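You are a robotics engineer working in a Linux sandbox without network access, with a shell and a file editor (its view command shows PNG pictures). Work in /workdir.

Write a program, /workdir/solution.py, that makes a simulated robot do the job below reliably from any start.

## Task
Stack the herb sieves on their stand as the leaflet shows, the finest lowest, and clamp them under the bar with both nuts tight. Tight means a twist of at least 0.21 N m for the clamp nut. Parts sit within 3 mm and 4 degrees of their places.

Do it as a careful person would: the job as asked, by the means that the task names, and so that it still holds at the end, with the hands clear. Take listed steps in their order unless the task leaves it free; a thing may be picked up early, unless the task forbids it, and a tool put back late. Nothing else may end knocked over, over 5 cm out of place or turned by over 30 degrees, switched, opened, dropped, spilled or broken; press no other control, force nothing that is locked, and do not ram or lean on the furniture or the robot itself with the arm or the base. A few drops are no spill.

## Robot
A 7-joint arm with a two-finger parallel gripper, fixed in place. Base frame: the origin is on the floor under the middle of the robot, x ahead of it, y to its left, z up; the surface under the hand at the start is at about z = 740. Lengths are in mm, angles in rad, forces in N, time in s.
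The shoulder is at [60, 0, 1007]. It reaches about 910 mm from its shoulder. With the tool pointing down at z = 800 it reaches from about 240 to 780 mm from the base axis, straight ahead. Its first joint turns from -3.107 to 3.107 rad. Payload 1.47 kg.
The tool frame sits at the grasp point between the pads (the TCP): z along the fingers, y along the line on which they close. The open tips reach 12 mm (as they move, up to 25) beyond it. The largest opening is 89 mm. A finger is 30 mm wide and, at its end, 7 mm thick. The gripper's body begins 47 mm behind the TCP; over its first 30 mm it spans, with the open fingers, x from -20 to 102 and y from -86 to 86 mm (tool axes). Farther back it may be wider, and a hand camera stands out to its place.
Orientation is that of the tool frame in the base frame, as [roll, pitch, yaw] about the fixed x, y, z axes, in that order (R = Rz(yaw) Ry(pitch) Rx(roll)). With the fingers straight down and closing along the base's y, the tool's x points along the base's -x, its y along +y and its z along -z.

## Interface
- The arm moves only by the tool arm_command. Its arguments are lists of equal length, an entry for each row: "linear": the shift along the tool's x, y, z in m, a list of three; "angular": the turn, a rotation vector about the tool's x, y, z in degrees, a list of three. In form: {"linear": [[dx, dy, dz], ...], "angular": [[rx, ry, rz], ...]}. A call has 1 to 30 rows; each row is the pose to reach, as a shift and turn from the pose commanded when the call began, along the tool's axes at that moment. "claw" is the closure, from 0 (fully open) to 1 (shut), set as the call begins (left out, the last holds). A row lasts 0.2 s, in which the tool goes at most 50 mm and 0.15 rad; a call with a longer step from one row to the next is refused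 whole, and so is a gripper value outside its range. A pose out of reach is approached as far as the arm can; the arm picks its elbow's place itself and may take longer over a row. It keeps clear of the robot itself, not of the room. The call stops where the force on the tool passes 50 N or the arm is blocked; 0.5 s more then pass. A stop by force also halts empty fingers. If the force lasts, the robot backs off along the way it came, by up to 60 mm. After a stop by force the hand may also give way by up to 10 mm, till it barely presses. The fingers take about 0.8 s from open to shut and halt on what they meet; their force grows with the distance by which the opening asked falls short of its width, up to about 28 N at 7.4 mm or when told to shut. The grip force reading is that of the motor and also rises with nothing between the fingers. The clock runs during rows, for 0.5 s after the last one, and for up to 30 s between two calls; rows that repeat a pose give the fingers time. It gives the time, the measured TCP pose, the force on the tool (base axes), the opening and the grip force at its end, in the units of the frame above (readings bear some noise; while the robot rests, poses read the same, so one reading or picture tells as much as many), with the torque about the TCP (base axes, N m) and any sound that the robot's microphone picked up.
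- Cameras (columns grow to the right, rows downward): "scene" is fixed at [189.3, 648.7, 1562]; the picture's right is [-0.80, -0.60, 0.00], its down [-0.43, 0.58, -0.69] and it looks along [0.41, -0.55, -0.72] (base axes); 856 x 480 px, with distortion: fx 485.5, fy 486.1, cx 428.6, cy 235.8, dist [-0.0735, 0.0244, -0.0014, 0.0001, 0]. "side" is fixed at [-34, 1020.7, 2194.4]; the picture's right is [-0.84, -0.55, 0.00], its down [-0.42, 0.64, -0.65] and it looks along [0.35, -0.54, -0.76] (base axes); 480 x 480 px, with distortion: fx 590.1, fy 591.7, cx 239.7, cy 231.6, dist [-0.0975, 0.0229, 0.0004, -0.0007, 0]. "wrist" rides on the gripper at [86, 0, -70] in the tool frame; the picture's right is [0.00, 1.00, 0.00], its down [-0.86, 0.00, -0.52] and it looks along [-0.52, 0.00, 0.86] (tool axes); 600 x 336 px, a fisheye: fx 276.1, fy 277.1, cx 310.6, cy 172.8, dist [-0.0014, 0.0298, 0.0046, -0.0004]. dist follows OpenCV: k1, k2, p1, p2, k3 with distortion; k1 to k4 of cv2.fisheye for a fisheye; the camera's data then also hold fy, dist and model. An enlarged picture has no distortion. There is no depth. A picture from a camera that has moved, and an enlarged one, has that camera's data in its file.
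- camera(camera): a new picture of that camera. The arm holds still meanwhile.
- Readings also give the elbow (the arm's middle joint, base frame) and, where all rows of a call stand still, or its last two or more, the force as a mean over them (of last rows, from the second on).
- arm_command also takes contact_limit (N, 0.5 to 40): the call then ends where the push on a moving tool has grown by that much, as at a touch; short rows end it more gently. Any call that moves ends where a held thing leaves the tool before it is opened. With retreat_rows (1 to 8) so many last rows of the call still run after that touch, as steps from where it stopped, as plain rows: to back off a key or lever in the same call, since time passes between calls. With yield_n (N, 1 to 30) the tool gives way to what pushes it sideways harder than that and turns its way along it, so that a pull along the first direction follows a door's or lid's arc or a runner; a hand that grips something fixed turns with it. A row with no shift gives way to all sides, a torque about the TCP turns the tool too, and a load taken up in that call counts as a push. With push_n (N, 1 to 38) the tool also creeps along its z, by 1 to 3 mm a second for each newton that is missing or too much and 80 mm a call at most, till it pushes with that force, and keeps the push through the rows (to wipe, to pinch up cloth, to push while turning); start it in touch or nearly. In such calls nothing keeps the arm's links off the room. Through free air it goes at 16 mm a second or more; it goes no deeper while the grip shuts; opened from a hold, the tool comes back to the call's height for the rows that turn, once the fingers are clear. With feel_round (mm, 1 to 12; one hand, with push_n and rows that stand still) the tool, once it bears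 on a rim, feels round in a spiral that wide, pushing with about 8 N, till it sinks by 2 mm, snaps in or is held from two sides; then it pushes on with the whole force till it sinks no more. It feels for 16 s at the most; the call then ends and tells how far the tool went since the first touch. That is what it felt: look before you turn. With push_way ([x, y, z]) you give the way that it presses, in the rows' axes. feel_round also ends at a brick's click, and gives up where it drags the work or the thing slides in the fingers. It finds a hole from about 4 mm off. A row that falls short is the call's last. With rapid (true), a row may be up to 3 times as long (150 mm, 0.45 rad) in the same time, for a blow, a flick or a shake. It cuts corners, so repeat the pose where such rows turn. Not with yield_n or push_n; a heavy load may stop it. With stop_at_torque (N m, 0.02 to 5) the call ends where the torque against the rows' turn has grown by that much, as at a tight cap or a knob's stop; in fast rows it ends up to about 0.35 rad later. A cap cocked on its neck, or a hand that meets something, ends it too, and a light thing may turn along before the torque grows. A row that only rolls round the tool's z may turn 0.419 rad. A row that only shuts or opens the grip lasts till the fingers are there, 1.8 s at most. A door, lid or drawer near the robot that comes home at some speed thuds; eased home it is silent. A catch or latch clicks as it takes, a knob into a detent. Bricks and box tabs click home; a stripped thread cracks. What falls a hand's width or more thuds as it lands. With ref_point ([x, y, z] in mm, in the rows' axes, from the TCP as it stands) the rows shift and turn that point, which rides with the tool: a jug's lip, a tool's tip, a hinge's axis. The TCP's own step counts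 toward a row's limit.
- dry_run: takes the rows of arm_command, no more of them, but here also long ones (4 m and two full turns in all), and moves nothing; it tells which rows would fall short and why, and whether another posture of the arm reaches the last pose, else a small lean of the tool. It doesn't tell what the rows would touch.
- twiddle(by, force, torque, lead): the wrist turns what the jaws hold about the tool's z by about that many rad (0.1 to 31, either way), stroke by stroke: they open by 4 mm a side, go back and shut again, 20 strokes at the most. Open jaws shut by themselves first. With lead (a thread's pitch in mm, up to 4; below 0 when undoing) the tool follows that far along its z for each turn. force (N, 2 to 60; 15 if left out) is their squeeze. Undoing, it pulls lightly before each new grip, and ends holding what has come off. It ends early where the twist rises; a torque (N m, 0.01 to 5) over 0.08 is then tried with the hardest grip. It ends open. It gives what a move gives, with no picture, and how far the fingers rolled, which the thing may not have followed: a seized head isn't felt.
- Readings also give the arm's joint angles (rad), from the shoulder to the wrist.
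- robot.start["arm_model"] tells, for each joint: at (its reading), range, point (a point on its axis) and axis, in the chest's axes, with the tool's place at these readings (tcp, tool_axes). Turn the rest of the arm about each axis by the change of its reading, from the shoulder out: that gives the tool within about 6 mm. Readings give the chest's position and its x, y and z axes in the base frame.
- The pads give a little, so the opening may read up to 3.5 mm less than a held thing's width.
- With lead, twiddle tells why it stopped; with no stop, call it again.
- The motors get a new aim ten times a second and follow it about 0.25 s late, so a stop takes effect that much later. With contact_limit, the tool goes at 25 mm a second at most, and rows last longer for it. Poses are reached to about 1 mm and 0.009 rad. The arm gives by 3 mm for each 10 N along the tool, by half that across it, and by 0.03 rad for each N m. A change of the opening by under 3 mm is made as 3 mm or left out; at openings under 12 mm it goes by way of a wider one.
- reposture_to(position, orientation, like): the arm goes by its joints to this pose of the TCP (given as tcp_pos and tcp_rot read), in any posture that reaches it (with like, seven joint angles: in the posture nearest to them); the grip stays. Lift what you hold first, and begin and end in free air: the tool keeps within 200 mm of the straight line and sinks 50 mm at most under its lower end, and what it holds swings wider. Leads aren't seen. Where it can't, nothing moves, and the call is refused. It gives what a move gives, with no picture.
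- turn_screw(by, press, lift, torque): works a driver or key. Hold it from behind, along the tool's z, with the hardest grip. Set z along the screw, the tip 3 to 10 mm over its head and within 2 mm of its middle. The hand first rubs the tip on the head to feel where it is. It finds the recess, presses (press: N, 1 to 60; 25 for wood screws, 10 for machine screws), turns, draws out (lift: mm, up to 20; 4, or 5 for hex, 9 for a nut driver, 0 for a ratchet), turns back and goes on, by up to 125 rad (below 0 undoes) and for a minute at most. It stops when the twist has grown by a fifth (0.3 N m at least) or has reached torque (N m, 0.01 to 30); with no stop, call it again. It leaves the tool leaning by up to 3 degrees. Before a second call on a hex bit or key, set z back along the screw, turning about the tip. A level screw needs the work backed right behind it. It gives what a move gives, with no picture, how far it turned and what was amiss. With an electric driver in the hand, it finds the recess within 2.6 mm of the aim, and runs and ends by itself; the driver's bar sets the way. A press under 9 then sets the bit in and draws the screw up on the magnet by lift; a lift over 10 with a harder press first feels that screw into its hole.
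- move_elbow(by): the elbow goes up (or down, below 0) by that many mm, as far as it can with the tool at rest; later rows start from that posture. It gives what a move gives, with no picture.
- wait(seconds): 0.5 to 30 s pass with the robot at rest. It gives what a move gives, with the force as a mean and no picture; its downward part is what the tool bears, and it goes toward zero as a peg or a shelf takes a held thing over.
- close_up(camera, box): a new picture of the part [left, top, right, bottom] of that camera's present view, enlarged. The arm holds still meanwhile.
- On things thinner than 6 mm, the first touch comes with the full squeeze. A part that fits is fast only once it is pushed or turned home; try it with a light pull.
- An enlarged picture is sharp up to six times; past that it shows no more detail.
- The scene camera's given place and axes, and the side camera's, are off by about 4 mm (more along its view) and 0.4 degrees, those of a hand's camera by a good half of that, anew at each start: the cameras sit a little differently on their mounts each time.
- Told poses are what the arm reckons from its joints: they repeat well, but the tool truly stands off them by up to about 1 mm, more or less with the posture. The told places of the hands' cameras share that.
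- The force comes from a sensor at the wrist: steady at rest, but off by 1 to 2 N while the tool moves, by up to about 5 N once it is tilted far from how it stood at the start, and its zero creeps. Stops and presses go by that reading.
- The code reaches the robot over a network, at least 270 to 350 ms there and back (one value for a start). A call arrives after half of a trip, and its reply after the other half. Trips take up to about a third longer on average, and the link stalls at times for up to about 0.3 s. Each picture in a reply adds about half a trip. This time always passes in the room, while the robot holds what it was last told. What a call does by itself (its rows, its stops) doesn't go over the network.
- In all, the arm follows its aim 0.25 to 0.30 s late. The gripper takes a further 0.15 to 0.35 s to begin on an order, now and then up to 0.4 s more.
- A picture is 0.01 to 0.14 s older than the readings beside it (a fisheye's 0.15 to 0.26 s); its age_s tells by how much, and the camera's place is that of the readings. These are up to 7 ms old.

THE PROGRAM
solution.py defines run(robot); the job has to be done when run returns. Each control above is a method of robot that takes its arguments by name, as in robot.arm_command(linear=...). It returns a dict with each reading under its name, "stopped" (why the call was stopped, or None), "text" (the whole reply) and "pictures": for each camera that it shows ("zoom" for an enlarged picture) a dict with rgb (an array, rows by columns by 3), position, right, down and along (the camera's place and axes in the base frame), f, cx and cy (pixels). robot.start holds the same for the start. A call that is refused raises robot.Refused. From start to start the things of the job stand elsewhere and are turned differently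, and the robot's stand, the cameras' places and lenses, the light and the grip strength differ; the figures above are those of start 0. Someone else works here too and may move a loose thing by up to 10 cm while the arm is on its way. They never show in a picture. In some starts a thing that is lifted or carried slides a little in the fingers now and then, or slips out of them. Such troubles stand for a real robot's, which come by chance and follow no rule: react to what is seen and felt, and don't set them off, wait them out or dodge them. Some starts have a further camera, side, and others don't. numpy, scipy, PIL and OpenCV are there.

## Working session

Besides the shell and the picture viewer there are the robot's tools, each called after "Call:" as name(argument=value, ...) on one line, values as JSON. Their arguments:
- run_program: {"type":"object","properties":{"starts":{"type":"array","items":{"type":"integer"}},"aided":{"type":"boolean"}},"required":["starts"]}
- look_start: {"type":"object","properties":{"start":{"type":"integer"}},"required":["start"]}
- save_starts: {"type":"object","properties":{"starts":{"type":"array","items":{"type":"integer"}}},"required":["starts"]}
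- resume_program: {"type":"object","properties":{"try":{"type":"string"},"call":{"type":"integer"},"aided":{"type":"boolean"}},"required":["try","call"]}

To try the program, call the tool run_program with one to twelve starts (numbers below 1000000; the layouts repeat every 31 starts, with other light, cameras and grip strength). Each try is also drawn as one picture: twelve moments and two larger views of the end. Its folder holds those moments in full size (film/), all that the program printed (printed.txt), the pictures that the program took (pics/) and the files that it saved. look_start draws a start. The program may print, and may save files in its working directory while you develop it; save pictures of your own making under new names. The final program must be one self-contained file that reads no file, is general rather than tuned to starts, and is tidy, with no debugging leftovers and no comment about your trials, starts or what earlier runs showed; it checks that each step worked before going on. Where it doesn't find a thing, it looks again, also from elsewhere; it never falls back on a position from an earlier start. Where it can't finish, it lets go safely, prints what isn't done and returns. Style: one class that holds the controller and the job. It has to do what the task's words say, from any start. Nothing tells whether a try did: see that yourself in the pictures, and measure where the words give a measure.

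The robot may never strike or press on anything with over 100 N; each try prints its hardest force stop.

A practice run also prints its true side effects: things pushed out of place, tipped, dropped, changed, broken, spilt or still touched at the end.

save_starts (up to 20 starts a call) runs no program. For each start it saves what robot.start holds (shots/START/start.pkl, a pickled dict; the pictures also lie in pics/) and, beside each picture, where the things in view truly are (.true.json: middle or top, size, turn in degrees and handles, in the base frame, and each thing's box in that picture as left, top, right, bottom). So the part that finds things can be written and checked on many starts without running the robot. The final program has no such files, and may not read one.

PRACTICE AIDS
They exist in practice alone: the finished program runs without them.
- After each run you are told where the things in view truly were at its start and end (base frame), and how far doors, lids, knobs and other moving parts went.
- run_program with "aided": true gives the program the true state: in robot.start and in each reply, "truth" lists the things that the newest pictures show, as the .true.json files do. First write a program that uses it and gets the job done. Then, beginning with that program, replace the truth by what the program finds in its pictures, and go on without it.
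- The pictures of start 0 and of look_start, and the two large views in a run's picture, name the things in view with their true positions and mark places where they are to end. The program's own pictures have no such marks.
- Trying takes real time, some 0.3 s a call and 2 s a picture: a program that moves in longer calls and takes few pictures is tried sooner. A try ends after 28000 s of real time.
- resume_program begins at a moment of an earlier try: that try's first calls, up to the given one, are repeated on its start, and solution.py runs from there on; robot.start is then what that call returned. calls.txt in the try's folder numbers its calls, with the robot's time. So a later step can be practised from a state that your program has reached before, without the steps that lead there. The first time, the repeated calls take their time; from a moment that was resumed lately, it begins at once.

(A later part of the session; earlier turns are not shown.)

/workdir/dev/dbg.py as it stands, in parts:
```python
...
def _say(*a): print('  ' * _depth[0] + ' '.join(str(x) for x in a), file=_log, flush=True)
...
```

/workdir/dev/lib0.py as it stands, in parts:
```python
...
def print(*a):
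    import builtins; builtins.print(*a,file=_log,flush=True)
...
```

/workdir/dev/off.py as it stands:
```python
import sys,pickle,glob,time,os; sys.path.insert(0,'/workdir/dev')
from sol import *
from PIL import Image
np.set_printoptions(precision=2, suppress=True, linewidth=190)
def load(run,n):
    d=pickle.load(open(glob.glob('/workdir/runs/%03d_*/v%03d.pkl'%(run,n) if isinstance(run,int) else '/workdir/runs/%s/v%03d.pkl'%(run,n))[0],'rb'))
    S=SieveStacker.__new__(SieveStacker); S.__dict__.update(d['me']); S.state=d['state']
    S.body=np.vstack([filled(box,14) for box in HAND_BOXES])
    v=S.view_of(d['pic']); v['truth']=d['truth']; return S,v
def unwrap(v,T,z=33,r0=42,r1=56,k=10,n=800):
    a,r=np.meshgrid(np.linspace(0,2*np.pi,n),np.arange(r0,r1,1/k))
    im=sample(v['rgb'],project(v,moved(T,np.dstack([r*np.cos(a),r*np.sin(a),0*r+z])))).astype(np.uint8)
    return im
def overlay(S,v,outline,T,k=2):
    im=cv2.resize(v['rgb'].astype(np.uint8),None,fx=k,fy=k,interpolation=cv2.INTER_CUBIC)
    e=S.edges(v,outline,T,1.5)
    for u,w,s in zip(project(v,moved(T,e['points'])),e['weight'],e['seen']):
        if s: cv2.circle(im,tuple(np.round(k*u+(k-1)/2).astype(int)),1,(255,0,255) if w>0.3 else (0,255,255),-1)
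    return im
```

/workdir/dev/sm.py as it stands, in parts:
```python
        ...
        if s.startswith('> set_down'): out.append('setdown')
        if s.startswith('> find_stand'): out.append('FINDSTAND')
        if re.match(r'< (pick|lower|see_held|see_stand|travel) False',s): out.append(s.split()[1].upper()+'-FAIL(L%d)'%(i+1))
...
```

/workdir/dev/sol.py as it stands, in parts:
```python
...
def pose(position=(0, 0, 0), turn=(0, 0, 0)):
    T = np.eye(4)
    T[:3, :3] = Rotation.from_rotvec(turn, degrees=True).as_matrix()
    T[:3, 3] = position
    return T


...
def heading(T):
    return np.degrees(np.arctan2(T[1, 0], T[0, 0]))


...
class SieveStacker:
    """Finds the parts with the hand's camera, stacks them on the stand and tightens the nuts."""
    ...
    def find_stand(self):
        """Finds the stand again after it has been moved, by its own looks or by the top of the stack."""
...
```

```bash
cd /workdir && python3 dev/sm.py runs/020*; grep -nE "see_lie|look |twidd|STOP|out of reach" runs/020_start7/log.txt | grep -v '> see' | sed -e 's/rd \[[^]]*\]//' -e 's/^\([0-9]*\): */\1 /' | cut -c1-230 | head -70
```

```text
== runs/020_start7

 -70.00@482: SURVEY .56 .81 .88 .91 setdown .51 .46 .79 .89 setdown .93 .31 .94 .94 h.90 .99 
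 clamp@608: .98 .91 n7.33 tw16.3 .24 .66 .92 n6.82 tw16.3 .98 .85 n4.07 tw15.6 .21 .66 .93 n3.51 tw15.6 .98 .85 n1.02 tw3.26T .21 .75 .95 n0.52 tw0.82T .97 .87 n1.13 tw3.84T .21 .74 .95 n0.58 tw0.01T .98 .89 n0.67 tw0.19T .98 .88 n0.33 .21 .66 .95 n0.36 cpu 8.26
6 * look 1 e [-0.8 -1.1 -0.2] 0.36 
8 * look 2 e [-0.3 -1.2 -0.1] 0.24 
10 * look 3 e [-0.9 -1.9 -0.5] 0.11 
15 * look 4 e [ 0.6 -2.9 -0.3] 0.36 
26 * look 5 e [-0.5  0.2  0.4] 0.23 nut(648, 329, 740) t180
30 < see_lie (overturned <648.0 327.4 740.0 y29.0 s0.0>) 
36 * look 6 e [-0.5  0.4 -0.5] 0.31 nut(648, 329, 740) t180
40 * look 7 e [-0.4 -0.2  0.4] 0.24 nut(648, 329, 740) t180
51 . arm_c 10 {'contact_limit': 4} <515.2 253.6 770.7 y29.1 s30.0>  F [-0.1, -0.2, 0.5] T [0.03, 0.03, -0.02] op 29.6 q  STOP stopped in row 10: the force on the tool changed by as much as was asked; the commanded pose now lies on
61 * look 8 e [-0.5 -1.6 -0.3] 0.31 
72 * look 9 e [ 0.3  0.7 -0.2] 0.13 nut(501, 242, 738) t90
76 < see_lie (edgewise <498.3 239.4 740.0 y30.1 s0.0>) 
82 * look 10 e [-0.  -0.9  0.5] 0.12 nut(501, 242, 738) t90
86 * look 11 e [-0.7 -0.  -0.4] 0.10 nut(501, 242, 738) t90
97 . arm_c 10 {'contact_limit': 4} <509.7 245.6 771.0 y28.6 s30.0>  F [0.2, 0.2, -0.2] T [0.0, 0.09, -0.01] op 29.6 q  STOP stopped in row 10: the force on the tool changed by as much as was asked; the commanded pose now lies on t
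107 * look 12 e [-0.4 -1.7 -0.2] 0.25 
118 * look 13 e [ 1.1  0.1 -0. ] 0.08 nut(499, 242, 740) t0
122 < see_lie (nut <498.6 240.0 740.0 y28.6 s0.0>) 
131 * look 14 e [-0.6  0.2  0.1] 0.03 nut(499, 242, 740) t0
135 * look 15 e [ 0.3  0.  -0. ] 0.06 nut(499, 242, 740) t0
148 * look 16 e [-0.1 -0.5 -1.2] 0.15 stand(510, -5, 740) t0 catch pan(510, -5, 759) t0 blue(510, -5, 785) t0 green(510, -5, 811) t0 yellow(510, -5, 837) t0 red(510, -5, 863) t0 lid(510, -6, 890) t0 bar(510, -6, 900) t0 nut(443, -
156 . arm_c 6 {'contact_limit': 5} <443.2 -27.7 951.4 y143.6 s0.7>  F [0.6, -0.7, -0.7] T [0.06, 0.07, 0.0] op 29.6 q  STOP stopped in row 5: the force on the tool changed by as much as was asked; the commanded pose now lies on th
160 . arm_c 6 {'contact_limit': 4} <443.1 -28.4 950.6 y-156.4 s0.8>  F [1.1, 0.1, -1.2] T [0.05, 0.18, 0.0] op 29.2 q  STOP stopped in row 4: the force on the tool changed by as much as was asked; the commanded pose now lies on th
172 * look 17 e [-0.4  0.   0.2] 0.29 stand(510, -5, 740) t0 catch pan(510, -5, 759) t0 blue(510, -4, 785) t0 green(510, -5, 811) t0 yellow(510, -5, 837) t0 red(510, -5, 863) t0 lid(510, -6, 890) t0 bar(510, -6, 900) t0 nut(577, 1
179 . twidd  {'by': np.float64(16.336281798666924), 'lead': 1.25, 'torque': 0.32} <576.9 16.0 947.8 y-34.4 s0.8>  F [0.1, 0.4, -0.2] T [-0.06, 0.01, 0.0] op 44.4 q   {'fingers rolled': 16.336, 'strokes': 7}
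187 * look 18 e [-0.2 -1.5 -0.5] 0.09 stand(510, -5, 740) t0 catch pan(510, -5, 759) t0 blue(510, -4, 785) t0 green(510, -5, 811) t0 yellow(510, -5, 837) t0 red(510, -5, 863) t0 lid(510, -6, 890) t0 bar(510, -6, 900) t0 nut(443, -
195 . twidd  {'by': np.float64(16.336281798666924), 'lead': 1.25, 'torque': 0.32} <443.7 -26.4 948.9 y-40.4 s0.6>  F [0.4, 0.0, -0.3] T [-0.01, 0.06, 0.0] op 44.4 q   {'fingers rolled': 16.336, 'strokes': 7}
203 * look 19 e [ 0.2 -1.7 -0.2] 0.35 stand(510, -5, 740) t0 catch pan(510, -5, 759) t0 blue(510, -4, 785) t0 green(510, -5, 811) t0 yellow(510, -5, 837) t0 red(510, -5, 863) t0 lid(510, -6, 890) t0 bar(510, -6, 900) t0 nut(577, 1
210 . twidd  {'by': np.float64(15.624469262520215), 'lead': 1.25, 'torque': 0.32} <576.3 15.9 944.1 y6.1 s0.6>  F [0.8, -0.1, -0.1] T [0.02, 0.11, 0.01] op 44.8 q   {'fingers rolled': 15.621, 'strokes': 7}
218 * look 20 e [-0.1 -0.3 -1.1] 0.20 stand(510, -5, 740) t0 catch pan(510, -5, 759) t0 blue(510, -4, 785) t0 green(510, -5, 811) t0 yellow(510, -5, 837) t0 red(510, -5, 863) t0 lid(510, -6, 890) t0 bar(511, -6, 900) t0 nut(443, -
226 . twidd  {'by': np.float64(15.624469262520215), 'lead': 1.25, 'torque': 0.32} <443.3 -27.0 942.9 y-0.0 s0.7>  F [0.7, -0.4, -0.9] T [0.05, 0.1, 0.01] op 44.4 q   {'fingers rolled': 15.621, 'strokes': 7}
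234 * look 21 e [ 0.4 -0.8  0.6] 0.31 stand(510, -5, 740) t0 catch pan(510, -5, 759) t0 blue(510, -4, 785) t0 green(510, -5, 811) t0 yellow(510, -5, 837) t0 red(510, -5, 863) t0 lid(510, -6, 890) t0 bar(511, -6, 900) t0 nut(577, 1
241 . twidd  {'by': np.float64(9.42477796076938), 'lead': 1.25, 'torque': 0.32} <576.9 16.2 944.2 y52.3 s0.0>  F [0.6, 0.2, -0.5] T [-0.03, 0.09, 0.0] op 44.4 q  STOP the twist at the wrist rose to the torque asked for {'fingers r
249 * look 22 e [ 0.  -1.2 -0.8] 0.23 stand(510, -5, 740) t0 catch pan(510, -5, 759) t0 blue(510, -4, 785) t0 green(510, -5, 811) t0 yellow(510, -5, 837) t0 red(510, -5, 863) t0 lid(510, -6, 890) t0 bar(511, -6, 900) t0 nut(443, -
257 . twidd  {'by': np.float64(9.42477796076938), 'lead': 1.25, 'torque': 0.32} <443.5 -26.8 943.1 y-6.3 s0.1>  F [0.6, 0.2, -0.3] T [-0.02, 0.09, 0.0] op 44.4 q  STOP the twist at the wrist rose to the torque asked for {'fingers 
265 * look 23 e [-0.2 -1.2 -0. ] 0.38 stand(510, -5, 740) t0 catch pan(510, -5, 759) t0 blue(510, -4, 785) t0 green(510, -5, 811) t0 yellow(510, -5, 837) t0 red(510, -5, 863) t0 lid(510, -6, 890) t0 bar(511, -6, 900) t0 nut(577, 1
272 . twidd  {'by': np.float64(9.42477796076938), 'lead': 1.25, 'torque': 0.32} <577.3 16.4 944.0 y18.1 s0.3>  F [0.4, -0.4, -0.6] T [0.06, 0.06, 0.01] op 45.6 q  STOP the twist at the wrist rose to the torque asked for {'fingers 
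280 * look 24 e [ 0.5 -1.4 -0. ] 0.04 stand(510, -5, 740) t0 catch pan(510, -5, 759) t0 blue(510, -4, 785) t0 green(510, -5, 811) t0 yellow(510, -5, 837) t0 red(510, -5, 863) t0 lid(510, -6, 890) t0 bar(511, -6, 900) t0 nut(443, -
288 . twidd  {'by': np.float64(9.42477796076938), 'lead': 1.25, 'torque': 0.32} <444.0 -26.7 943.2 y-11.7 s0.0>  F [0.6, 0.0, -0.9] T [-0.01, 0.09, 0.01] op 44.4 q  STOP the twist at the wrist rose to the torque asked for {'finger
296 * look 25 e [ 0.6 -1.4 -0.4] 0.12 stand(510, -5, 740) t0 catch pan(510, -5, 759) t0 blue(510, -4, 785) t0 green(510, -5, 811) t0 yellow(510, -5, 837) t0 red(510, -5, 863) t0 lid(510, -6, 890) t0 bar(511, -6, 900) t0 nut(577, 1
303 . twidd  {'by': np.float64(9.42477796076938), 'lead': 1.25, 'torque': 0.32} <576.9 16.1 944.0 y-12.5 s0.1>  F [0.5, -0.2, -0.3] T [0.02, 0.06, 0.01] op 45.6 q  STOP the twist at the wrist rose to the torque asked for {'fingers
310 * look 26 e [ 0.2 -0.9  0.3] 0.19 stand(510, -5, 740) t0 catch pan(510, -5, 759) t0 blue(510, -4, 785) t0 green(510, -5, 811) t0 yellow(510, -5, 837) t0 red(510, -5, 863) t0 lid(510, -6, 890) t0 bar(511, -6, 900) t0 nut(577, 1
320 * look 27 e [-0.  -0.9  0.1] 0.11 stand(510, -5, 740) t0 catch pan(510, -5, 759) t0 blue(510, -4, 785) t0 green(510, -5, 811) t0 yellow(510, -5, 837) t0 red(510, -5, 863) t0 lid(510, -6, 890) t0 bar(511, -6, 900) t0 nut(443, -
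```

```bash
cd /workdir && cat > /tmp/t10.py <<'EOF'
import sys,re; sys.path.insert(0,'/workdir/dev')
from off import *
from multiprocessing import Pool
def job(a):
    S,v=load(*a)
    if S.stand is None or v['T'][2,3]<1100 or S.held or not np.any(S.fix!=np.eye(4)): return None
    d=norm(v['T'][:2,3]-S.stand[:2,3])
    if d>230: return None
    true=S.stand; S.stand=pose((60,-50,0))@true@pose(turn=(0,0,22))
    S.look_down=lambda *a:v
    q=[]; f=S.fit_stand; S.fit_stand=lambda *a:(lambda r:(q.append(r[1]),r)[1])(f(*a))
    try: S.find_stand()
    except RuntimeError: return '%s %d %s d%d FAIL %.2f'%(*a,(S.stacked or ['-'])[-1],d,max(q+[0]))
    e=inv(true)@S.stand
    return '%s %d %s d%d ok %.2f err %.1f %.1f'%(*a,(S.stacked or ['-'])[-1],d,max(q),norm(e[:2,3]),heading(e))
if __name__=='__main__':
    jobs=[(os.path.basename(os.path.dirname(f)),int(f[-7:-4])) for f in sorted(glob.glob('runs/01[78]_*/v*.pkl'))+sorted(glob.glob('runs/020_*/v*.pkl'))]
    with Pool(2) as p: R=[r for r in p.map(job,jobs) if r]
    print('\n'.join(sorted(R,key=lambda r:r.split()[2])))
EOF
time python3 /tmp/t10.py; python3 -c "
from PIL import Image
Image.open('/workdir/runs/020_start7/o018.jpg').resize((900,504)).save('/tmp/a.png')"
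```

```text
017_start3 14 - d98 ok 0.85 err 1.3 0.1
018_start11 53 bar d158 ok 0.65 err 7.2 0.1
018_start2 60 bar d164 FAIL 0.00
018_start7 57 bar d87 ok 0.85 err 0.6 0.2
020_start7 2 bar d87 ok 0.93 err 0.5 -0.2
017_start1 18 blue d223 ok 0.94 err 0.6 -0.3
018_start10 18 blue d178 ok 0.98 err 0.1 -0.2
018_start11 18 blue d178 ok 0.99 err 0.2 0.0
018_start12 18 blue d205 ok 0.98 err 1.3 -0.0
018_start2 25 blue d213 ok 0.95 err 1.3 0.1
018_start4 18 blue d199 ok 0.83 err 1.4 -0.3
017_start1 23 green d204 FAIL 0.00
018_start10 23 green d179 FAIL 0.00
018_start4 24 green d192 FAIL 0.00
017_start1 50 lid d167 FAIL 0.00
017_start3 52 lid d162 FAIL 0.36
018_start10 44 lid d218 FAIL 0.00
018_start11 44 lid d210 FAIL 0.00
018_start13 41 lid d195 FAIL 0.00
018_start2 51 lid d166 FAIL 0.56
018_start4 43 lid d169 FAIL 0.29
018_start4 47 lid d170 ok 0.85 err 0.7 -0.2
018_start4 49 lid d166 FAIL 0.31
018_start6 51 lid d151 FAIL 0.33
018_start7 44 lid d154 FAIL 0.52
017_start1 13 pan d205 FAIL 0.39
017_start3 21 pan d207 FAIL 0.30
018_start2 17 pan d175 ok 0.88 err 0.3 -0.1
018_start6 13 pan d186 ok 0.99 err 1.2 0.1
018_start6 18 pan d96 FAIL 0.30
018_start6 20 pan d179 ok 0.98 err 0.7 0.0
018_start7 13 pan d203 FAIL 0.32
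017_start1 35 yellow d105 FAIL 0.00
real	0m24.769s
user	0m43.101s
sys	0m0.920s
```

View /tmp/a.png

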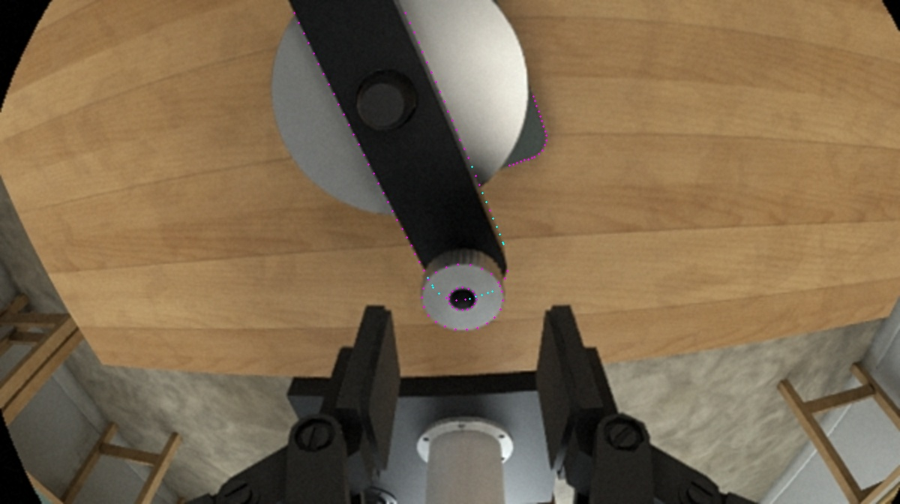

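```bash
cd /workdir && cat > dev/fakestand.py <<'EOF'

_stack = SieveStacker.stack
_rng = np.random.default_rng(5)
def _st(self, kind):
    _stack(self, kind)
    true, a = self.stand, _rng.uniform(0, 6.28)
    self.stand = pose((90 * np.cos(a), 90 * np.sin(a), 0)) @ true @ pose(turn=(0, 0, _rng.uniform(-25, 25)))
    try:
        self.find_stand(); e = inv(true) @ self.stand
        _say('FAKE', kind, 'err %.1f %.1f' % (norm(e[:2, 3]), heading(e)))
    except RuntimeError: _say('FAKE', kind, 'FAIL')
    self.stand, self.stand_lost = true, False
SieveStacker.stack = _st
EOF
cat dev/sol.py dev/dbg.py dev/fakestand.py > solution.py
```

```text
(no output)
```

Call:
run_program(starts=[14,15,16,17,18,19], aided=true)

```text
start 14: the program ran to its end; ended at 817 s after 308 calls; force stops 0; side effects: none; picture: runs/021_start14/film.png
truly, at the start (base frame, mm): sieve stand middle [504.0, -60.0, 832.0], turned -88.0 degrees; catch pan middle [533.0, -401.0, 756.0], turned 59.0 degrees; blue sieve middle [661.0, 148.0, 756.0], turned 66.0 degrees; green sieve middle [553.0, -243.0, 756.0], turned -147.0 degrees; yellow sieve middle [694.0, -246.0, 756.0], turned -83.0 degrees; red sieve middle [792.0, -378.0, 756.0], turned 176.0 degrees; sieve lid middle [663.0, 293.0, 756.0], turned 161.0 degrees; clamp bar middle [471.0, 146.0, 747.0], turned -7.0 degrees; clamp nut middle [680.0, 438.0, 748.0], turned -161.0 degrees; clamp nut middle [515.0, 339.0, 748.0], turned 79.0 degrees
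truly, at the end (base frame, mm): sieve stand middle [504.0, -60.0, 832.0], turned -88.0 degrees; catch pan middle [504.0, -60.0, 775.0], turned 11.0 degrees; blue sieve middle [505.0, -60.0, 801.0], turned 145.0 degrees; green sieve middle [505.0, -60.0, 827.0], turned -32.0 degrees; yellow sieve middle [504.0, -61.0, 853.0], turned -151.0 degrees; red sieve middle [505.0, -60.0, 879.0], turned 114.0 degrees; sieve lid middle [505.0, -59.0, 906.0], turned 47.0 degrees; clamp bar middle [505.0, -60.0, 907.0], turned -88.0 degrees; clamp nut middle [507.0, -130.0, 923.0], turned -76.0 degrees; clamp nut middle [501.0, 10.0, 923.0], turned 114.0 degrees; leaflet middle [877.0, -54.0, 873.0], turned -92.0 degrees

start 15: the program ran to its end; ended at 745 s after 280 calls; force stops 0; side effects: none; picture: runs/021_start15/film.png
truly, at the start (base frame, mm): sieve stand middle [444.0, -155.0, 832.0], turned -10.0 degrees; catch pan middle [419.0, -523.0, 756.0], turned -164.0 degrees; blue sieve middle [585.0, 80.0, 756.0], turned -56.0 degrees; green sieve middle [472.0, -359.0, 756.0], turned -148.0 degrees; yellow sieve middle [676.0, -379.0, 756.0], turned -122.0 degrees; red sieve middle [660.0, -597.0, 756.0], turned 102.0 degrees; sieve lid middle [353.0, 242.0, 756.0], turned -106.0 degrees; clamp bar middle [667.0, -155.0, 747.0], turned 123.0 degrees; clamp nut middle [714.0, 211.0, 748.0], turned -160.0 degrees; clamp nut middle [605.0, -25.0, 748.0], turned -25.0 degrees
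truly, at the end (base frame, mm): sieve stand middle [444.0, -155.0, 832.0], turned -10.0 degrees; catch pan middle [445.0, -154.0, 775.0], turned -120.0 degrees; blue sieve middle [445.0, -155.0, 801.0], turned -76.0 degrees; green sieve middle [445.0, -155.0, 827.0], turned -117.0 degrees; yellow sieve middle [445.0, -154.0, 853.0], turned -131.0 degrees; red sieve middle [444.0, -154.0, 879.0], turned 135.0 degrees; sieve lid middle [444.0, -155.0, 906.0], turned -156.0 degrees; clamp bar middle [444.0, -154.0, 907.0], turned 170.0 degrees; clamp nut middle [513.0, -167.0, 923.0], turned -23.0 degrees; clamp nut middle [375.0, -142.0, 923.0], turned 30.0 degrees
Stopped: there is no free way for the arm. Not done: tighten both nuts

start 16: the program ran to its end; ended at 912 s after 364 calls; force stops 0; side effects: none; picture: runs/021_start16/film.png
truly, at the start (base frame, mm): sieve stand middle [545.0, 65.0, 832.0], turned -170.0 degrees; catch pan middle [496.0, -358.0, 756.0], turned 47.0 degrees; blue sieve middle [472.0, 256.0, 756.0], turned -75.0 degrees; green sieve middle [527.0, -98.0, 756.0], turned 86.0 degrees; yellow sieve middle [675.0, -103.0, 756.0], turned -104.0 degrees; red sieve middle [700.0, -240.0, 756.0], turned -6.0 degrees; sieve lid middle [702.0, 426.0, 756.0], turned 17.0 degrees; clamp bar middle [719.0, 146.0, 747.0], turned -74.0 degrees; clamp nut middle [595.0, 222.0, 748.0], turned -113.0 degrees; clamp nut middle [636.0, 310.0, 748.0], turned 78.0 degrees
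truly, at the end (base frame, mm): sieve stand middle [545.0, 65.0, 832.0], turned -169.0 degrees; catch pan middle [546.0, 64.0, 775.0], turned 96.0 degrees; blue sieve middle [546.0, 65.0, 801.0], turned -97.0 degrees; green sieve middle [546.0, 64.0, 827.0], turned 108.0 degrees; yellow sieve middle [545.0, 65.0, 853.0], turned -86.0 degrees; red sieve middle [545.0, 65.0, 879.0], turned 25.0 degrees; sieve lid middle [545.0, 65.0, 906.0], turned -11.0 degrees; clamp bar middle [546.0, 64.0, 907.0], turned 11.0 degrees; clamp nut middle [614.0, 78.0, 923.0], turned 64.0 degrees; clamp nut middle [477.0, 52.0, 923.0], turned 8.0 degrees

start 17: the program ran to its end; ended at 782 s after 295 calls; force stops 0; side effects: none; picture: runs/021_start17/film.png
truly, at the start (base frame, mm): sieve stand middle [554.0, -29.0, 832.0], turned 177.0 degrees; catch pan middle [503.0, -359.0, 756.0], turned 98.0 degrees; blue sieve middle [497.0, 203.0, 756.0], turned -99.0 degrees; green sieve middle [527.0, -203.0, 756.0], turned 35.0 degrees; yellow sieve middle [725.0, -204.0, 756.0], turned 166.0 degrees; red sieve middle [829.0, -357.0, 756.0], turned -120.0 degrees; sieve lid middle [713.0, 158.0, 756.0], turned -85.0 degrees; clamp bar middle [744.0, -3.0, 747.0], turned -81.0 degrees; clamp nut middle [472.0, 340.0, 748.0], turned -178.0 degrees; clamp nut middle [666.0, 321.0, 748.0], turned -69.0 degrees
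truly, at the end (base frame, mm): sieve stand middle [554.0, -29.0, 832.0], turned 177.0 degrees; catch pan middle [554.0, -30.0, 775.0], turned 134.0 degrees; blue sieve middle [555.0, -30.0, 801.0], turned -127.0 degrees; green sieve middle [555.0, -30.0, 827.0], turned 55.0 degrees; yellow sieve middle [554.0, -29.0, 853.0], turned -178.0 degrees; red sieve middle [554.0, -30.0, 879.0], turned -100.0 degrees; sieve lid middle [554.0, -29.0, 906.0], turned -101.0 degrees; clamp bar middle [555.0, -29.0, 907.0], turned -3.0 degrees; clamp nut middle [484.0, -26.0, 923.0], turned -100.0 degrees; clamp nut middle [624.0, -33.0, 923.0], turned -33.0 degrees

start 18: the program ran to its end; ended at 915 s after 297 calls; force stops 0; side effects: none; picture: runs/021_start18/film.png
truly, at the start (base frame, mm): sieve stand middle [575.0, -18.0, 832.0], turned -92.0 degrees; catch pan middle [396.0, -329.0, 756.0], turned 60.0 degrees; blue sieve middle [616.0, 182.0, 756.0], turned 57.0 degrees; green sieve middle [574.0, -192.0, 756.0], turned 169.0 degrees; yellow sieve middle [738.0, -60.0, 756.0], turned -56.0 degrees; red sieve middle [731.0, -286.0, 756.0], turned -101.0 degrees; sieve lid middle [805.0, 332.0, 756.0], turned -10.0 degrees; clamp bar middle [754.0, 120.0, 747.0], turned -87.0 degrees; clamp nut middle [505.0, 159.0, 748.0], turned -27.0 degrees; clamp nut middle [581.0, 397.0, 748.0], turned 98.0 degrees
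truly, at the end (base frame, mm): sieve stand middle [575.0, -18.0, 832.0], turned -92.0 degrees; catch pan middle [576.0, -17.0, 775.0], turned -168.0 degrees; blue sieve middle [576.0, -17.0, 801.0], turned 127.0 degrees; green sieve middle [575.0, -18.0, 827.0], turned 97.0 degrees; yellow sieve middle [575.0, -18.0, 853.0], turned -143.0 degrees; red sieve middle [575.0, -16.0, 879.0], turned 157.0 degrees; sieve lid middle [575.0, -16.0, 906.0], turned -126.0 degrees; clamp bar middle [576.0, -17.0, 907.0], turned -92.0 degrees; clamp nut middle [573.0, -88.0, 923.0], turned 50.0 degrees; clamp nut middle [578.0, 52.0, 923.0], turned 131.0 degrees; leaflet middle [929.0, 44.0, 873.0], turned -89.0 degrees
Stopped: the fingers do not get round a nut. Not done: tighten both nuts

start 19: the program ran to its end; ended at 842 s after 318 calls; force stops 0; side effects: none; picture: runs/021_start19/film.png
truly, at the start (base frame, mm): sieve stand middle [480.0, -178.0, 832.0], turned -80.0 degrees; catch pan middle [462.0, -522.0, 756.0], turned -73.0 degrees; blue sieve middle [668.0, 95.0, 756.0], turned 171.0 degrees; green sieve middle [463.0, -383.0, 756.0], turned -15.0 degrees; yellow sieve middle [646.0, -237.0, 756.0], turned -120.0 degrees; red sieve middle [757.0, -485.0, 756.0], turned -72.0 degrees; sieve lid middle [814.0, 196.0, 756.0], turned -85.0 degrees; clamp bar middle [663.0, -104.0, 747.0], turned 23.0 degrees; clamp nut middle [558.0, -14.0, 748.0], turned 24.0 degrees; clamp nut middle [437.0, -31.0, 748.0], turned 82.0 degrees
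truly, at the end (base frame, mm): sieve stand middle [480.0, -178.0, 832.0], turned -80.0 degrees; catch pan middle [480.0, -178.0, 775.0], turned -102.0 degrees; blue sieve middle [481.0, -178.0, 801.0], turned 80.0 degrees; green sieve middle [480.0, -178.0, 827.0], turned -52.0 degrees; yellow sieve middle [480.0, -178.0, 853.0], turned -178.0 degrees; red sieve middle [480.0, -177.0, 879.0], turned -116.0 degrees; sieve lid middle [480.0, -177.0, 906.0], turned -179.0 degrees; clamp bar middle [481.0, -178.0, 907.0], turned -80.0 degrees; clamp nut middle [468.0, -109.0, 923.0], turned 72.0 degrees; clamp nut middle [492.0, -247.0, 923.0], turned -172.0 degrees; leaflet middle [871.0, -174.0, 873.0], turned -90.0 degrees
```

```bash
cd /workdir; python3 dev/sm.py runs/021* | sed -e 's/FINDSTAND//g' | cut -c1-420; grep -h FAKE runs/021*/log.txt | sort | awk '{printf "%s %s %s %s; ", $2,$3,$4,$5}'
```

```text
== runs/021_start14
.94 .69 .76 .91 .77 .99 .86 .80 .71 .91 .60 .81 calibrate True fix [-1.5 0.1 1.5] [0.06, -0.03, 0.01] stand <506.1 -61.3 740.0 y92.2 s0.1> 
 pan@33: .75 .71 h.85 .92 .82 .61 .96  .51 .42 .45 .50 .46 .32 .55 .59 
 blue@80: .72 .70 h.69 .90 .60 .51 .96  .63 
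 green@118: .77 .79 h.72(SLID 0.5 -0.5 -6.4 -0.7 0.4 0. L209) .93 .59 .68 .92  .70 
 yellow@154: .83 .79 h.76 .92 .71 .76 .87  .68 
 red@191: .69 .77 setdown STOP[ stopped in row 6: the held thing left the tool; the commanded pose is now the measured on]L330 TRAVEL-FAIL(L331) .68 .65 h.74 .97 .75 .75 .89  .60 
 lid@252: .81 .77 h.83 .88 .79 .87 .87  .90 
 bar@289: .93 .92 h.94 .73 .83 .96 .88  .86 
 70.00@328: .89 .30 .92 .91 h.86 .97 
 -70.00@372: .87 .35 .89 .92 setdown .89 .32 .93 .92 h.92 .51 
 clamp@452: .91 .90 n6.63 tw16.3 .89 .92 n6.10 tw16.3 .95 .90 n3.49 tw15.6 .92 .93 n3.25 tw15.6 .87 .94 n-0.04 tw2.65T .91 .93 n-0.07 tw0.62T .93 .92 n-0.16 tw0.36T .93 .91 n0.01 .90 .92 n-0.84 cpu 30.2
== runs/021_start15
.98 .76 .73 .93 .87 .61 .94 .96 .86 .93 .91 .83 calibrate True fix [-0.9 2. -1. ] [-0.14, 0.42, 0.08] stand <442.9 -154.5 740.0 y169.9 s0.0> 
 pan@36: .91 .84 h.86 .87 .90 .94 .98  .44 .52 .40 .43 .48 .28 .34 .49 .40 
 blue@82: .81 .81 h.79 .88 .82 .86 .97  REFUSED reposture_to .72 
 green@117: .73 .75 h.75 .89 .82 .85 .89  .76 
 yellow@153: .91 .84 h.84 .94 .84 .86 .87  .68 
 red@187: .66 .83 setdown .69 .79 h.80 .95 .79 .84 .87  .61 
 lid@246: .82 .79 h.89 .87 .92 .96 .85  REFUSED reposture_to .95 
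 bar@282: .93 .82 h.94 .84 .93 .96 .88  REFUSED reposture_to .93 
 70.00@320: .96 .32 .96 .98 h.95 .99 
 -70.00@366: .95 .33 .96 .98 h.92 .51 
 clamp@409: .11 .75 .96 n6.48 tw16.3 .98 .93 n7.32 tw16.3 .10 .78 .94 n3.18 tw15.6 .98 .95 n3.81 tw15.6 .10 .76 .95 n0.49 tw9.42 cpu 29.9
== runs/021_start16
.95 .81 .91 .89 .70 .98 .88 .79 .60 .92 .79 .93 calibrate True fix [-0.2 0.7 -3.4] [-0.2, 0.13, 0.03] stand <546.0 63.0 740.0 y10.4 s0.0> 
 pan@36: .81 .76 h.89(SLID -0.6 -0.2 -3.4 0.1 1.6 0. L69) .87 .86 .69 .97  .49 .46 .40 .55 .51 .37 .50 .47 .38 
 blue@81: .76 .77 h.76 .93 .77 .82 .91  .67 
 green@116: .85 .86 h.78 .95 .80 .84 .88  .72 
 yellow@148: .85 .85 h.82(SLID -0.5 0.1 -2.4 0.2 -0.2 0. L274) .94 .86 .88 .89  .70 
 red@179: .73 .72 h.81 .97 .76 .79 .85  .71 
 lid@215: .87 .78 setdown .17 PICK-FAIL(L421) .80 .76 h.85 .89 .89 .95 .87  .95 
 bar@286: .88 .76 h.95 .85 .90 .98 .84  .81 
 70.00@327: .94 .31 .95 .96 STOP[ stopped in row 4: the held thing left the tool; the commanded pose is now the measured on]L595 TRAVEL-FAIL(L596) LOWER-FAIL(L597) .95 .33 .94 .94 h.89 .51 
 -70.00@402: .51 .85 .86 .90 setdown .50 .46 .82 .82 setdown .94 .34 .94 .95 h.87(SLID -2.3 -0.1 -1.4 -0.1 1.1 -0. L806) .98 
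 clamp@525: .94 .89 n7.16 tw16.3 .00 .78 .96 n5.99 tw16.3 .91 .92 n4.09 tw15.6 .00 .79 .96 n2.96 tw15.6 .93 .92 n1.43 tw5.23T .00 .80 .95 n0.16 tw0.99T .93 .94 n0.13 tw0.29T .00 .79 .95 n0.07 tw0.17T .95 .93 n0.36 .00 .78 .96 n-0.18 cpu 37.4
== runs/021_start17
.97 .81 .86 .92 .72 .99 .91 .59 .89 .94 .86 .96 calibrate True fix [-1.2 1.5 -4.7] [-0.09, 0.03, 0.01] stand <555.3 -30.1 740.0 y-2.9 s0.2> 
 pan@36: .80 .76 h.88 .93 .87 .63 .98  .42 .45 .26 .39 .54 .22 .48 .42 .51 
 blue@82: REFUSED reposture_to .76 .79 h.74 .93 .80 .81 .98  .59 
 green@120: .73 .72 h.77 .94 .76 .78 .91  .71 
 yellow@154: .67 .76 h.77 .93 .86 .89 .91  .69 
 red@189: .62 .82 setdown .70 .71 h.77 .96 .75 .80 .90  .65 
 lid@248: .83 .78 h.84 .90 .87 .93 .90  .93 
 bar@284: .95 .88 h.95 .90 .91 .97 .89  .85 
 70.00@323: .90 .30 .91 .93 h.80(SLID -2. 0.1 -1.4 -0.4 2.8 0. L581) .49 
 -70.00@367: .91 .29 .89 .92 h.80 .99 
 clamp@412: .92 .84 n6.89 tw16.3 .00 .79 .92 n6.53 tw16.3 .99 .86 n4.05 tw15.6 .00 .82 .92 n3.18 tw15.6 .99 .89 n0.33 tw1.50T .00 .75 .93 n-0.29 tw0.76T .99 .87 n0.12 tw0.01T .00 .78 .93 n0.15 tw0.26T .97 .89 n1.14 .00 .79 .93 n0.43 cpu 30.7
== runs/021_start18
.94 .79 .67 .86 .90 .99 .85 .79 .77 .91 .63 .78 calibrate True fix [ 0.1 0.5 -1.6] [-0.38, 0.09, 0.02] stand <572.9 -17.3 740.0 y88.0 s0.0> 
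 pan@39: .82 .76 h.77 .92 .80 .67 .95  .45 .42 .42 .46 .55 .32 .52 .39 .55 
 blue@90: .79 .80 h.70 .90 .63 .56 .97  .65 
 green@130: .79 .76 h.80 .96 .73 .75 .91  .70 
 yellow@169: .86 .75 h.79 .94 .75 .76 .91  .72 
 red@208: .71 .71 h.74(SLID -0.3 0.5 -2.7 0.2 -1. -0. L343) .95 .72 .64 .90  .60 
 lid@252: .86 .65 setdown .77 .78 h.83 .90 .74 .88 .89  .90 
 bar@320: .91 .87 h.97 .90 .85 .98 .90  .84 
 70.00@359: .91 .30 .92 .93 h.85 .96 
 -70.00@406: REFUSED reposture_to .93 .33 .92 .94 h.92 .59 
 clamp@459: .92 .86 n6.43 tw16.3 .91 .92 n6.46 tw16.3 .96 .93 n3.56 tw15.6 .93 .93 n3.63 tw15.6 .93 .94 n0.52 tw1.92T .93 .94 n0.70 tw7.03T .95 .94 n0.07 tw9.11 X[{'out of reach, approached as far as the arm can': 'row 1 (row 1: joint 7 at its end (1 is at the sh]L774 .92 .83 n-1.33 X[{'out of reach, approached as far as the arm can': 'row 2 (row 2: joint 7 at its end (1 is at the sh]L782 REFUSED arm_command X[{'out 
== runs/021_start19
.95 .80 .89 .93 .86 .99 .82 .97 .94 .93 .61 .74 calibrate True fix [ 1.1 -0.1 0.3] [-0.15, -0.14, -0.07] stand <482.8 -177.1 740.0 y99.9 s0.3> 
 pan@34: .86 .80 h.87 .90 .86 .68 .97  .51 .51 .28 .44 .42 .27 .54 .41 .36 
 blue@85: .80 .81 h.78 .89 .75 .80 .96  REFUSED reposture_to .69 
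 green@125: .79 .79 h.79 .92 .79 .84 .91  .76 
 yellow@167: .88 .89 h.90(SLID -0.2 0.5 -5.5 0.2 0.2 0. L277) .92 .78 .84 .89  REFUSED reposture_to .80 
 red@206: .92 .93 setdown .79 .78 h.85 .97 .79 .84 .87  .76 
 lid@271: .95 .83 setdown .85 .80 h.79 .89 .89 .92 .88  REFUSED reposture_to .95 
 bar@342: .88 .86 h.98 .77 .95 .96 .87  REFUSED reposture_to .90 
 70.00@385: REFUSED reposture_to .96 .36 .96 .95 h.92 .98 
 -70.00@435: .95 .37 .94 .96 h.92 .14 .57 
 clamp@490: .86 .96 n5.87 tw16.3 .96 .93 n6.27 tw16.3 .89 .96 n2.71 tw15.6 .96 .90 n2.91 tw15.6 .86 .97 n-0.77 tw1.46T .96 .95 n-0.08 tw0.45T .90 .97 n-0.60 tw0.29T .87 .96 n-0.67 .97 .95 n-0.06 cpu 30.8
bar err 0.3 -0.1; bar err 0.6 -0.3; bar err 0.8 -0.2; bar err 0.8 -0.3; bar err 0.9 -0.2; bar err 1.6 0.1; blue err 0.3 -0.1; blue err 0.5 0.0; blue err 0.7 -0.0; blue err 0.7 0.0; blue err 1.0 0.0; blue err 1.0 0.0; green err 0.1 -0.2; green err 0.3 -0.1; green err 0.5 0.0; green err 0.9 0.0; green err 1.0 -0.3; green err 1.2 0.2; lid err 0.6 -0.0; lid err 0.6 -0.2; lid err 0.7 0.1; lid err 1.0 -0.1; lid err 1.1 -0.2; lid err 1.5 -0.1; pan FAIL  ; pan FAIL  ; pan FAIL  ; pan FAIL  ; pan err 0.7 -0.1; pan err 0.8 -0.1; red err 0.5 -0.1; red err 0.6 -0.4; red err 0.7 -0.2; red err 0.7 0.0; red err 0.9 -0.2; red err 1.2 0.0; yellow err 0.4 -0.1; yellow err 0.4 -0.3; yellow err 0.9 -0.1; yellow err 1.0 -0.1; yellow err 1.2 -0.1; yellow err 2.0 -0.3; 
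```

```bash
cd /workdir && for s in 15 18; do echo == $s; grep -n "> clamp" runs/021_start$s/log.txt; sed -n '/> clamp/,$p' runs/021_start$s/log.txt | sed -e 's/rd \[[^]]*\]//' -e "s/np.float64//" -e 's/^ *//' | grep -vE "^(> see_stand|< see_stand|~ fit|< travel|> see_nut)" | sed -e 's/stand(.*bar(/bar(/' | tail -32 | cut -c1-330; done; grep -n -A12 "twiddle" runs/021_start18/calls.txt | tail -30 | cut -c1-300
```

```text
== 15
663:> clamp () t=409
. arm_c 5  <374.0 -142.4 979.7 y-24.4 s0.0>  F [-0.2, 0.0, -0.5] T [0.02, -0.01, -0.01] op 44.9 q   
* look 67 e [-1.1  0.4  0.2] 0.20 bar(444, -154, 900) t0 nut(375, -142, 918) t0
< see_nut 3.18 
. arm_c 7 {'contact_limit': 5} <374.0 -142.4 946.4 y-24.4 s0.0>  F [0.3, -0.1, -0.2] T [0.01, 0.03, 0.0] op 44.9 q   
. twidd  {'by': (15.624469262520215), 'lead': 1.25, 'torque': 0.32} <375.5 -141.9 942.6 y-20.5 s0.7>  F [0.0, 0.1, -0.3] T [-0.01, -0.01, 0.0] op 44.9 q   {'fingers rolled': 15.621, 'strokes': 7}
. arm_c 1  <375.5 -141.9 975.6 y-20.5 s0.7>  F [0.0, -0.1, -0.2] T [0.01, 0.0, -0.01] op 44.9 q   
< screw False 
> screw (-70.00 2.49 0.32) t=621
> travel (<511.8 -166.9 979.7 y-20.3 s0.0>) t=621
. arm_c 4  <511.8 -166.9 979.7 y-20.3 s0.0>  F [-0.2, 0.0, 0.2] T [-0.01, -0.03, 0.0] op 44.9 q   
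* look 68 e [-1.4 -0.1 -0. ] 0.33 bar(445, -154, 900) t0 nut(513, -167, 918) t0
< see_nut 3.81 
. arm_c 7 {'contact_limit': 5} <512.1 -166.8 946.4 y-20.2 s0.0>  F [0.0, 0.0, 0.0] T [0.01, 0.0, 0.0] op 44.9 q   
. twidd  {'by': (15.624469262520215), 'lead': 1.25, 'torque': 0.32} <512.6 -166.8 945.2 y-15.8 s0.8>  F [0.2, -0.1, 0.1] T [0.02, 0.04, 0.0] op 44.9 q   {'fingers rolled': 15.621, 'strokes': 7}
. arm_c 1  <512.6 -166.8 978.2 y-15.8 s0.8>  F [-0.3, 0.2, -0.2] T [-0.02, -0.04, 0.0] op 44.9 q   
< screw False 
> screw (70.00 1.50 0.32) t=690
> travel (<374.3 -142.3 976.6 y-24.3 s0.0>) t=690
. arm_c 4  <374.3 -142.3 976.6 y-24.3 s0.0>  F [-0.5, 0.7, -0.3] T [-0.09, -0.05, 0.01] op 44.9 q   
* look 69 e [-1.3 -0.4 -0.6] 0.11 bar(445, -154, 900) t0 nut(375, -142, 915) t0
< see_nut 0.49 
. arm_c 7 {'contact_limit': 5} <374.3 -142.3 943.2 y-24.3 s0.0>  F [0.1, 0.1, 0.1] T [-0.01, 0.01, -0.01] op 44.9 q   
. twidd  {'by': (9.42477796076938), 'lead': 1.25, 'torque': 0.32} <374.5 -141.7 940.4 y156.3 s0.2>  F [0.0, 0.0, -0.1] T [0.01, 0.0, -0.01] op 44.9 q   {'fingers rolled': 9.425, 'strokes': 6}
. arm_c 1  <374.5 -141.7 973.4 y156.3 s0.2>  F [-0.1, -0.3, -0.3] T [0.04, -0.02, -0.02] op 44.9 q   
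< screw False 
> screw (-70.00 1.50 0.32) t=742
> travel (<512.1 -166.8 976.6 y-20.2 s0.0>) t=742
> let_go () t=742
. arm_c 1  <374.5 -141.7 1013.4 y156.3 s0.2>  F [0.1, 0.1, -0.5] T [-0.01, 0.02, -0.01] op 44.9 q   
< let_go None 
. arm_c 1  <374.5 -141.7 1043.4 y156.3 s0.2>  F [0.0, -0.4, -0.3] T [0.06, -0.01, 0.0] op 44.9 q   
cpu 29.971084383
== 18
665:> clamp () t=459
< screw False 
> screw (-70.00 1.50 0.32) t=765
> travel (<570.1 -87.6 976.6 y-9.7 s0.0>) t=765
. arm_c 7  <570.1 -87.6 976.6 y-9.7 s0.0>  F [0.0, 0.2, 0.4] T [-0.04, 0.0, 0.0] op 44.4 q   
* look 70 e [-1.1  0.2  0.4] 0.18 bar(576, -17, 900) t0 nut(573, -88, 915) t0
< see_nut 0.70 
. arm_c 7 {'contact_limit': 5} <570.0 -86.6 943.3 y-9.6 s0.0>  F [0.2, 0.1, 0.4] T [-0.01, 0.01, 0.01] op 44.4 q   
. twidd  {'by': (9.42477796076938), 'lead': 1.25, 'torque': 0.32} <571.7 -86.2 940.5 y93.5 s0.2>  F [-0.4, 0.2, 0.4] T [-0.03, -0.08, 0.01] op 43.9 q  STOP the twist at the wrist rose to the torque asked for {'fingers rolled': 7.034, 'strokes': 9}
. arm_c 1  <571.7 -86.2 973.5 y93.5 s0.2>  F [-0.2, 0.0, 0.6] T [0.0, -0.05, 0.01] op 43.9 q   
< screw False 
> screw (70.00 1.50 0.32) t=839
> travel (<574.7 53.3 976.6 y5.9 s0.0>) t=839
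. arm_c 11  <574.7 53.3 976.6 y5.9 s0.0>  F [0.2, 0.1, 0.5] T [-0.02, 0.01, 0.01] op 43.9 q   
* look 71 e [-1.6  0.2  0.5] 0.22 bar(576, -17, 900) t0 nut(578, 52, 915) t0
< see_nut 0.07 
. arm_c 7 {'contact_limit': 5} <574.9 52.6 943.3 y5.8 s0.0>  F [-0.2, 0.0, 0.9] T [-0.01, -0.05, 0.01] op 43.9 q   
. twidd  {'by': (9.42477796076938), 'lead': 1.25, 'torque': 0.32} <575.6 55.8 939.7 y145.7 s0.3>  F [0.0, 0.0, 0.5] T [-0.02, -0.01, 0.01] op 43.9 q   {'fingers rolled': 9.111, 'strokes': 8}
. arm_c 1  <575.6 55.8 972.7 y145.7 s0.3>  F [0.0, 0.0, 0.4] T [-0.01, -0.02, 0.01] op 43.9 q   
< screw False 
> screw (-70.00 1.50 0.32) t=909
> travel (<570.3 -87.3 976.6 y-9.7 s0.0>) t=909
. arm_c 20  <575.7 53.8 972.8 y144.6 s0.1>  F [0.2, 0.1, 0.6] T [-0.02, 0.02, 0.01] op 43.9 q   {'out of reach, approached as far as the arm can': 'row 1 (row 1: joint 7 at its end (1 is at the shoulder); short by 6.0 mm and 0.105 rad)'}
* look 72 e [-1.3 -0.  -0.1] 0.17 bar(576, -17, 900) t0 nut(578, 52, 915) t0
< see_nut -1.33 
. arm_c 30 {'contact_limit': 5} <575.3 53.9 972.5 y144.3 s0.2>  F [0.3, -0.1, 0.4] T [0.01, 0.03, 0.01] op 43.9 q   {'out of reach, approached as far as the arm can': 'row 2 (row 2: joint 7 at its end (1 is at the shoulder); short by 5.0 mm and 0.105 rad)'}
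REFUSED arm_command
. arm_c 22 {'contact_limit': 5} <575.3 53.9 972.5 y144.3 s0.2>  F [0.3, -0.1, 0.4] T [0.01, 0.03, 0.01] op 43.9 q   {'out of reach, approached as far as the arm can': 'row 2 (row 2: joint 7 at its end (1 is at the shoulder); short by 5.0 mm and 0.105 rad)'}
> let_go () t=912
. arm_c 1  <575.1 54.3 1001.2 y144.4 s0.2>  F [0.3, -0.2, 0.8] T [0.02, 0.03, 0.01] op 43.9 q   {'out of reach, approached as far as the arm can': 'row 1 (row 1: joint 7 at its end (1 is at the shoulder); short by 11.0 mm and 0.0 rad)'}
< let_go None 
. arm_c 1  <574.1 55.5 1019.2 y144.9 s0.4>  F [0.3, 0.4, 0.7] T [-0.07, 0.03, 0.02] op 43.9 q   {'out of reach, approached as far as the arm can': 'row 1 (row 1: joint 7 at its end (1 is at the shoulder); short by 12.0 mm and 0.0 rad)'}
cpu 32.325940149000004
266-266 606.4 s arm_command
267-267 606.8 s camera
268-268 609.4 s arm_command
269:269 672.2 s twiddle
270-270 673.3 s arm_command
271-271 675.0 s arm_command
272-272 675.4 s camera
273-273 678.1 s arm_command
274:274 741.1 s twiddle
275-275 742.2 s arm_command
276-276 744.0 s arm_command
277-277 744.4 s camera
278-278 747.1 s arm_command
279:279 763.6 s twiddle
280-280 764.7 s arm_command
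281-281 767.0 s arm_command
282-282 767.4 s camera
283-283 770.1 s arm_command
284:284 837.8 s twiddle
285-285 839.0 s arm_command
286-286 842.1 s arm_command
287-287 842.5 s camera
288-288 845.1 s arm_command
289:289 907.5 s twiddle
290-290 908.7 s arm_command
291-291 910.0 s arm_command
292-292 910.3 s camera
293-293 912.0 s arm_command
294-294 913.5 s arm_command
295-295 914.6 s arm_command
```

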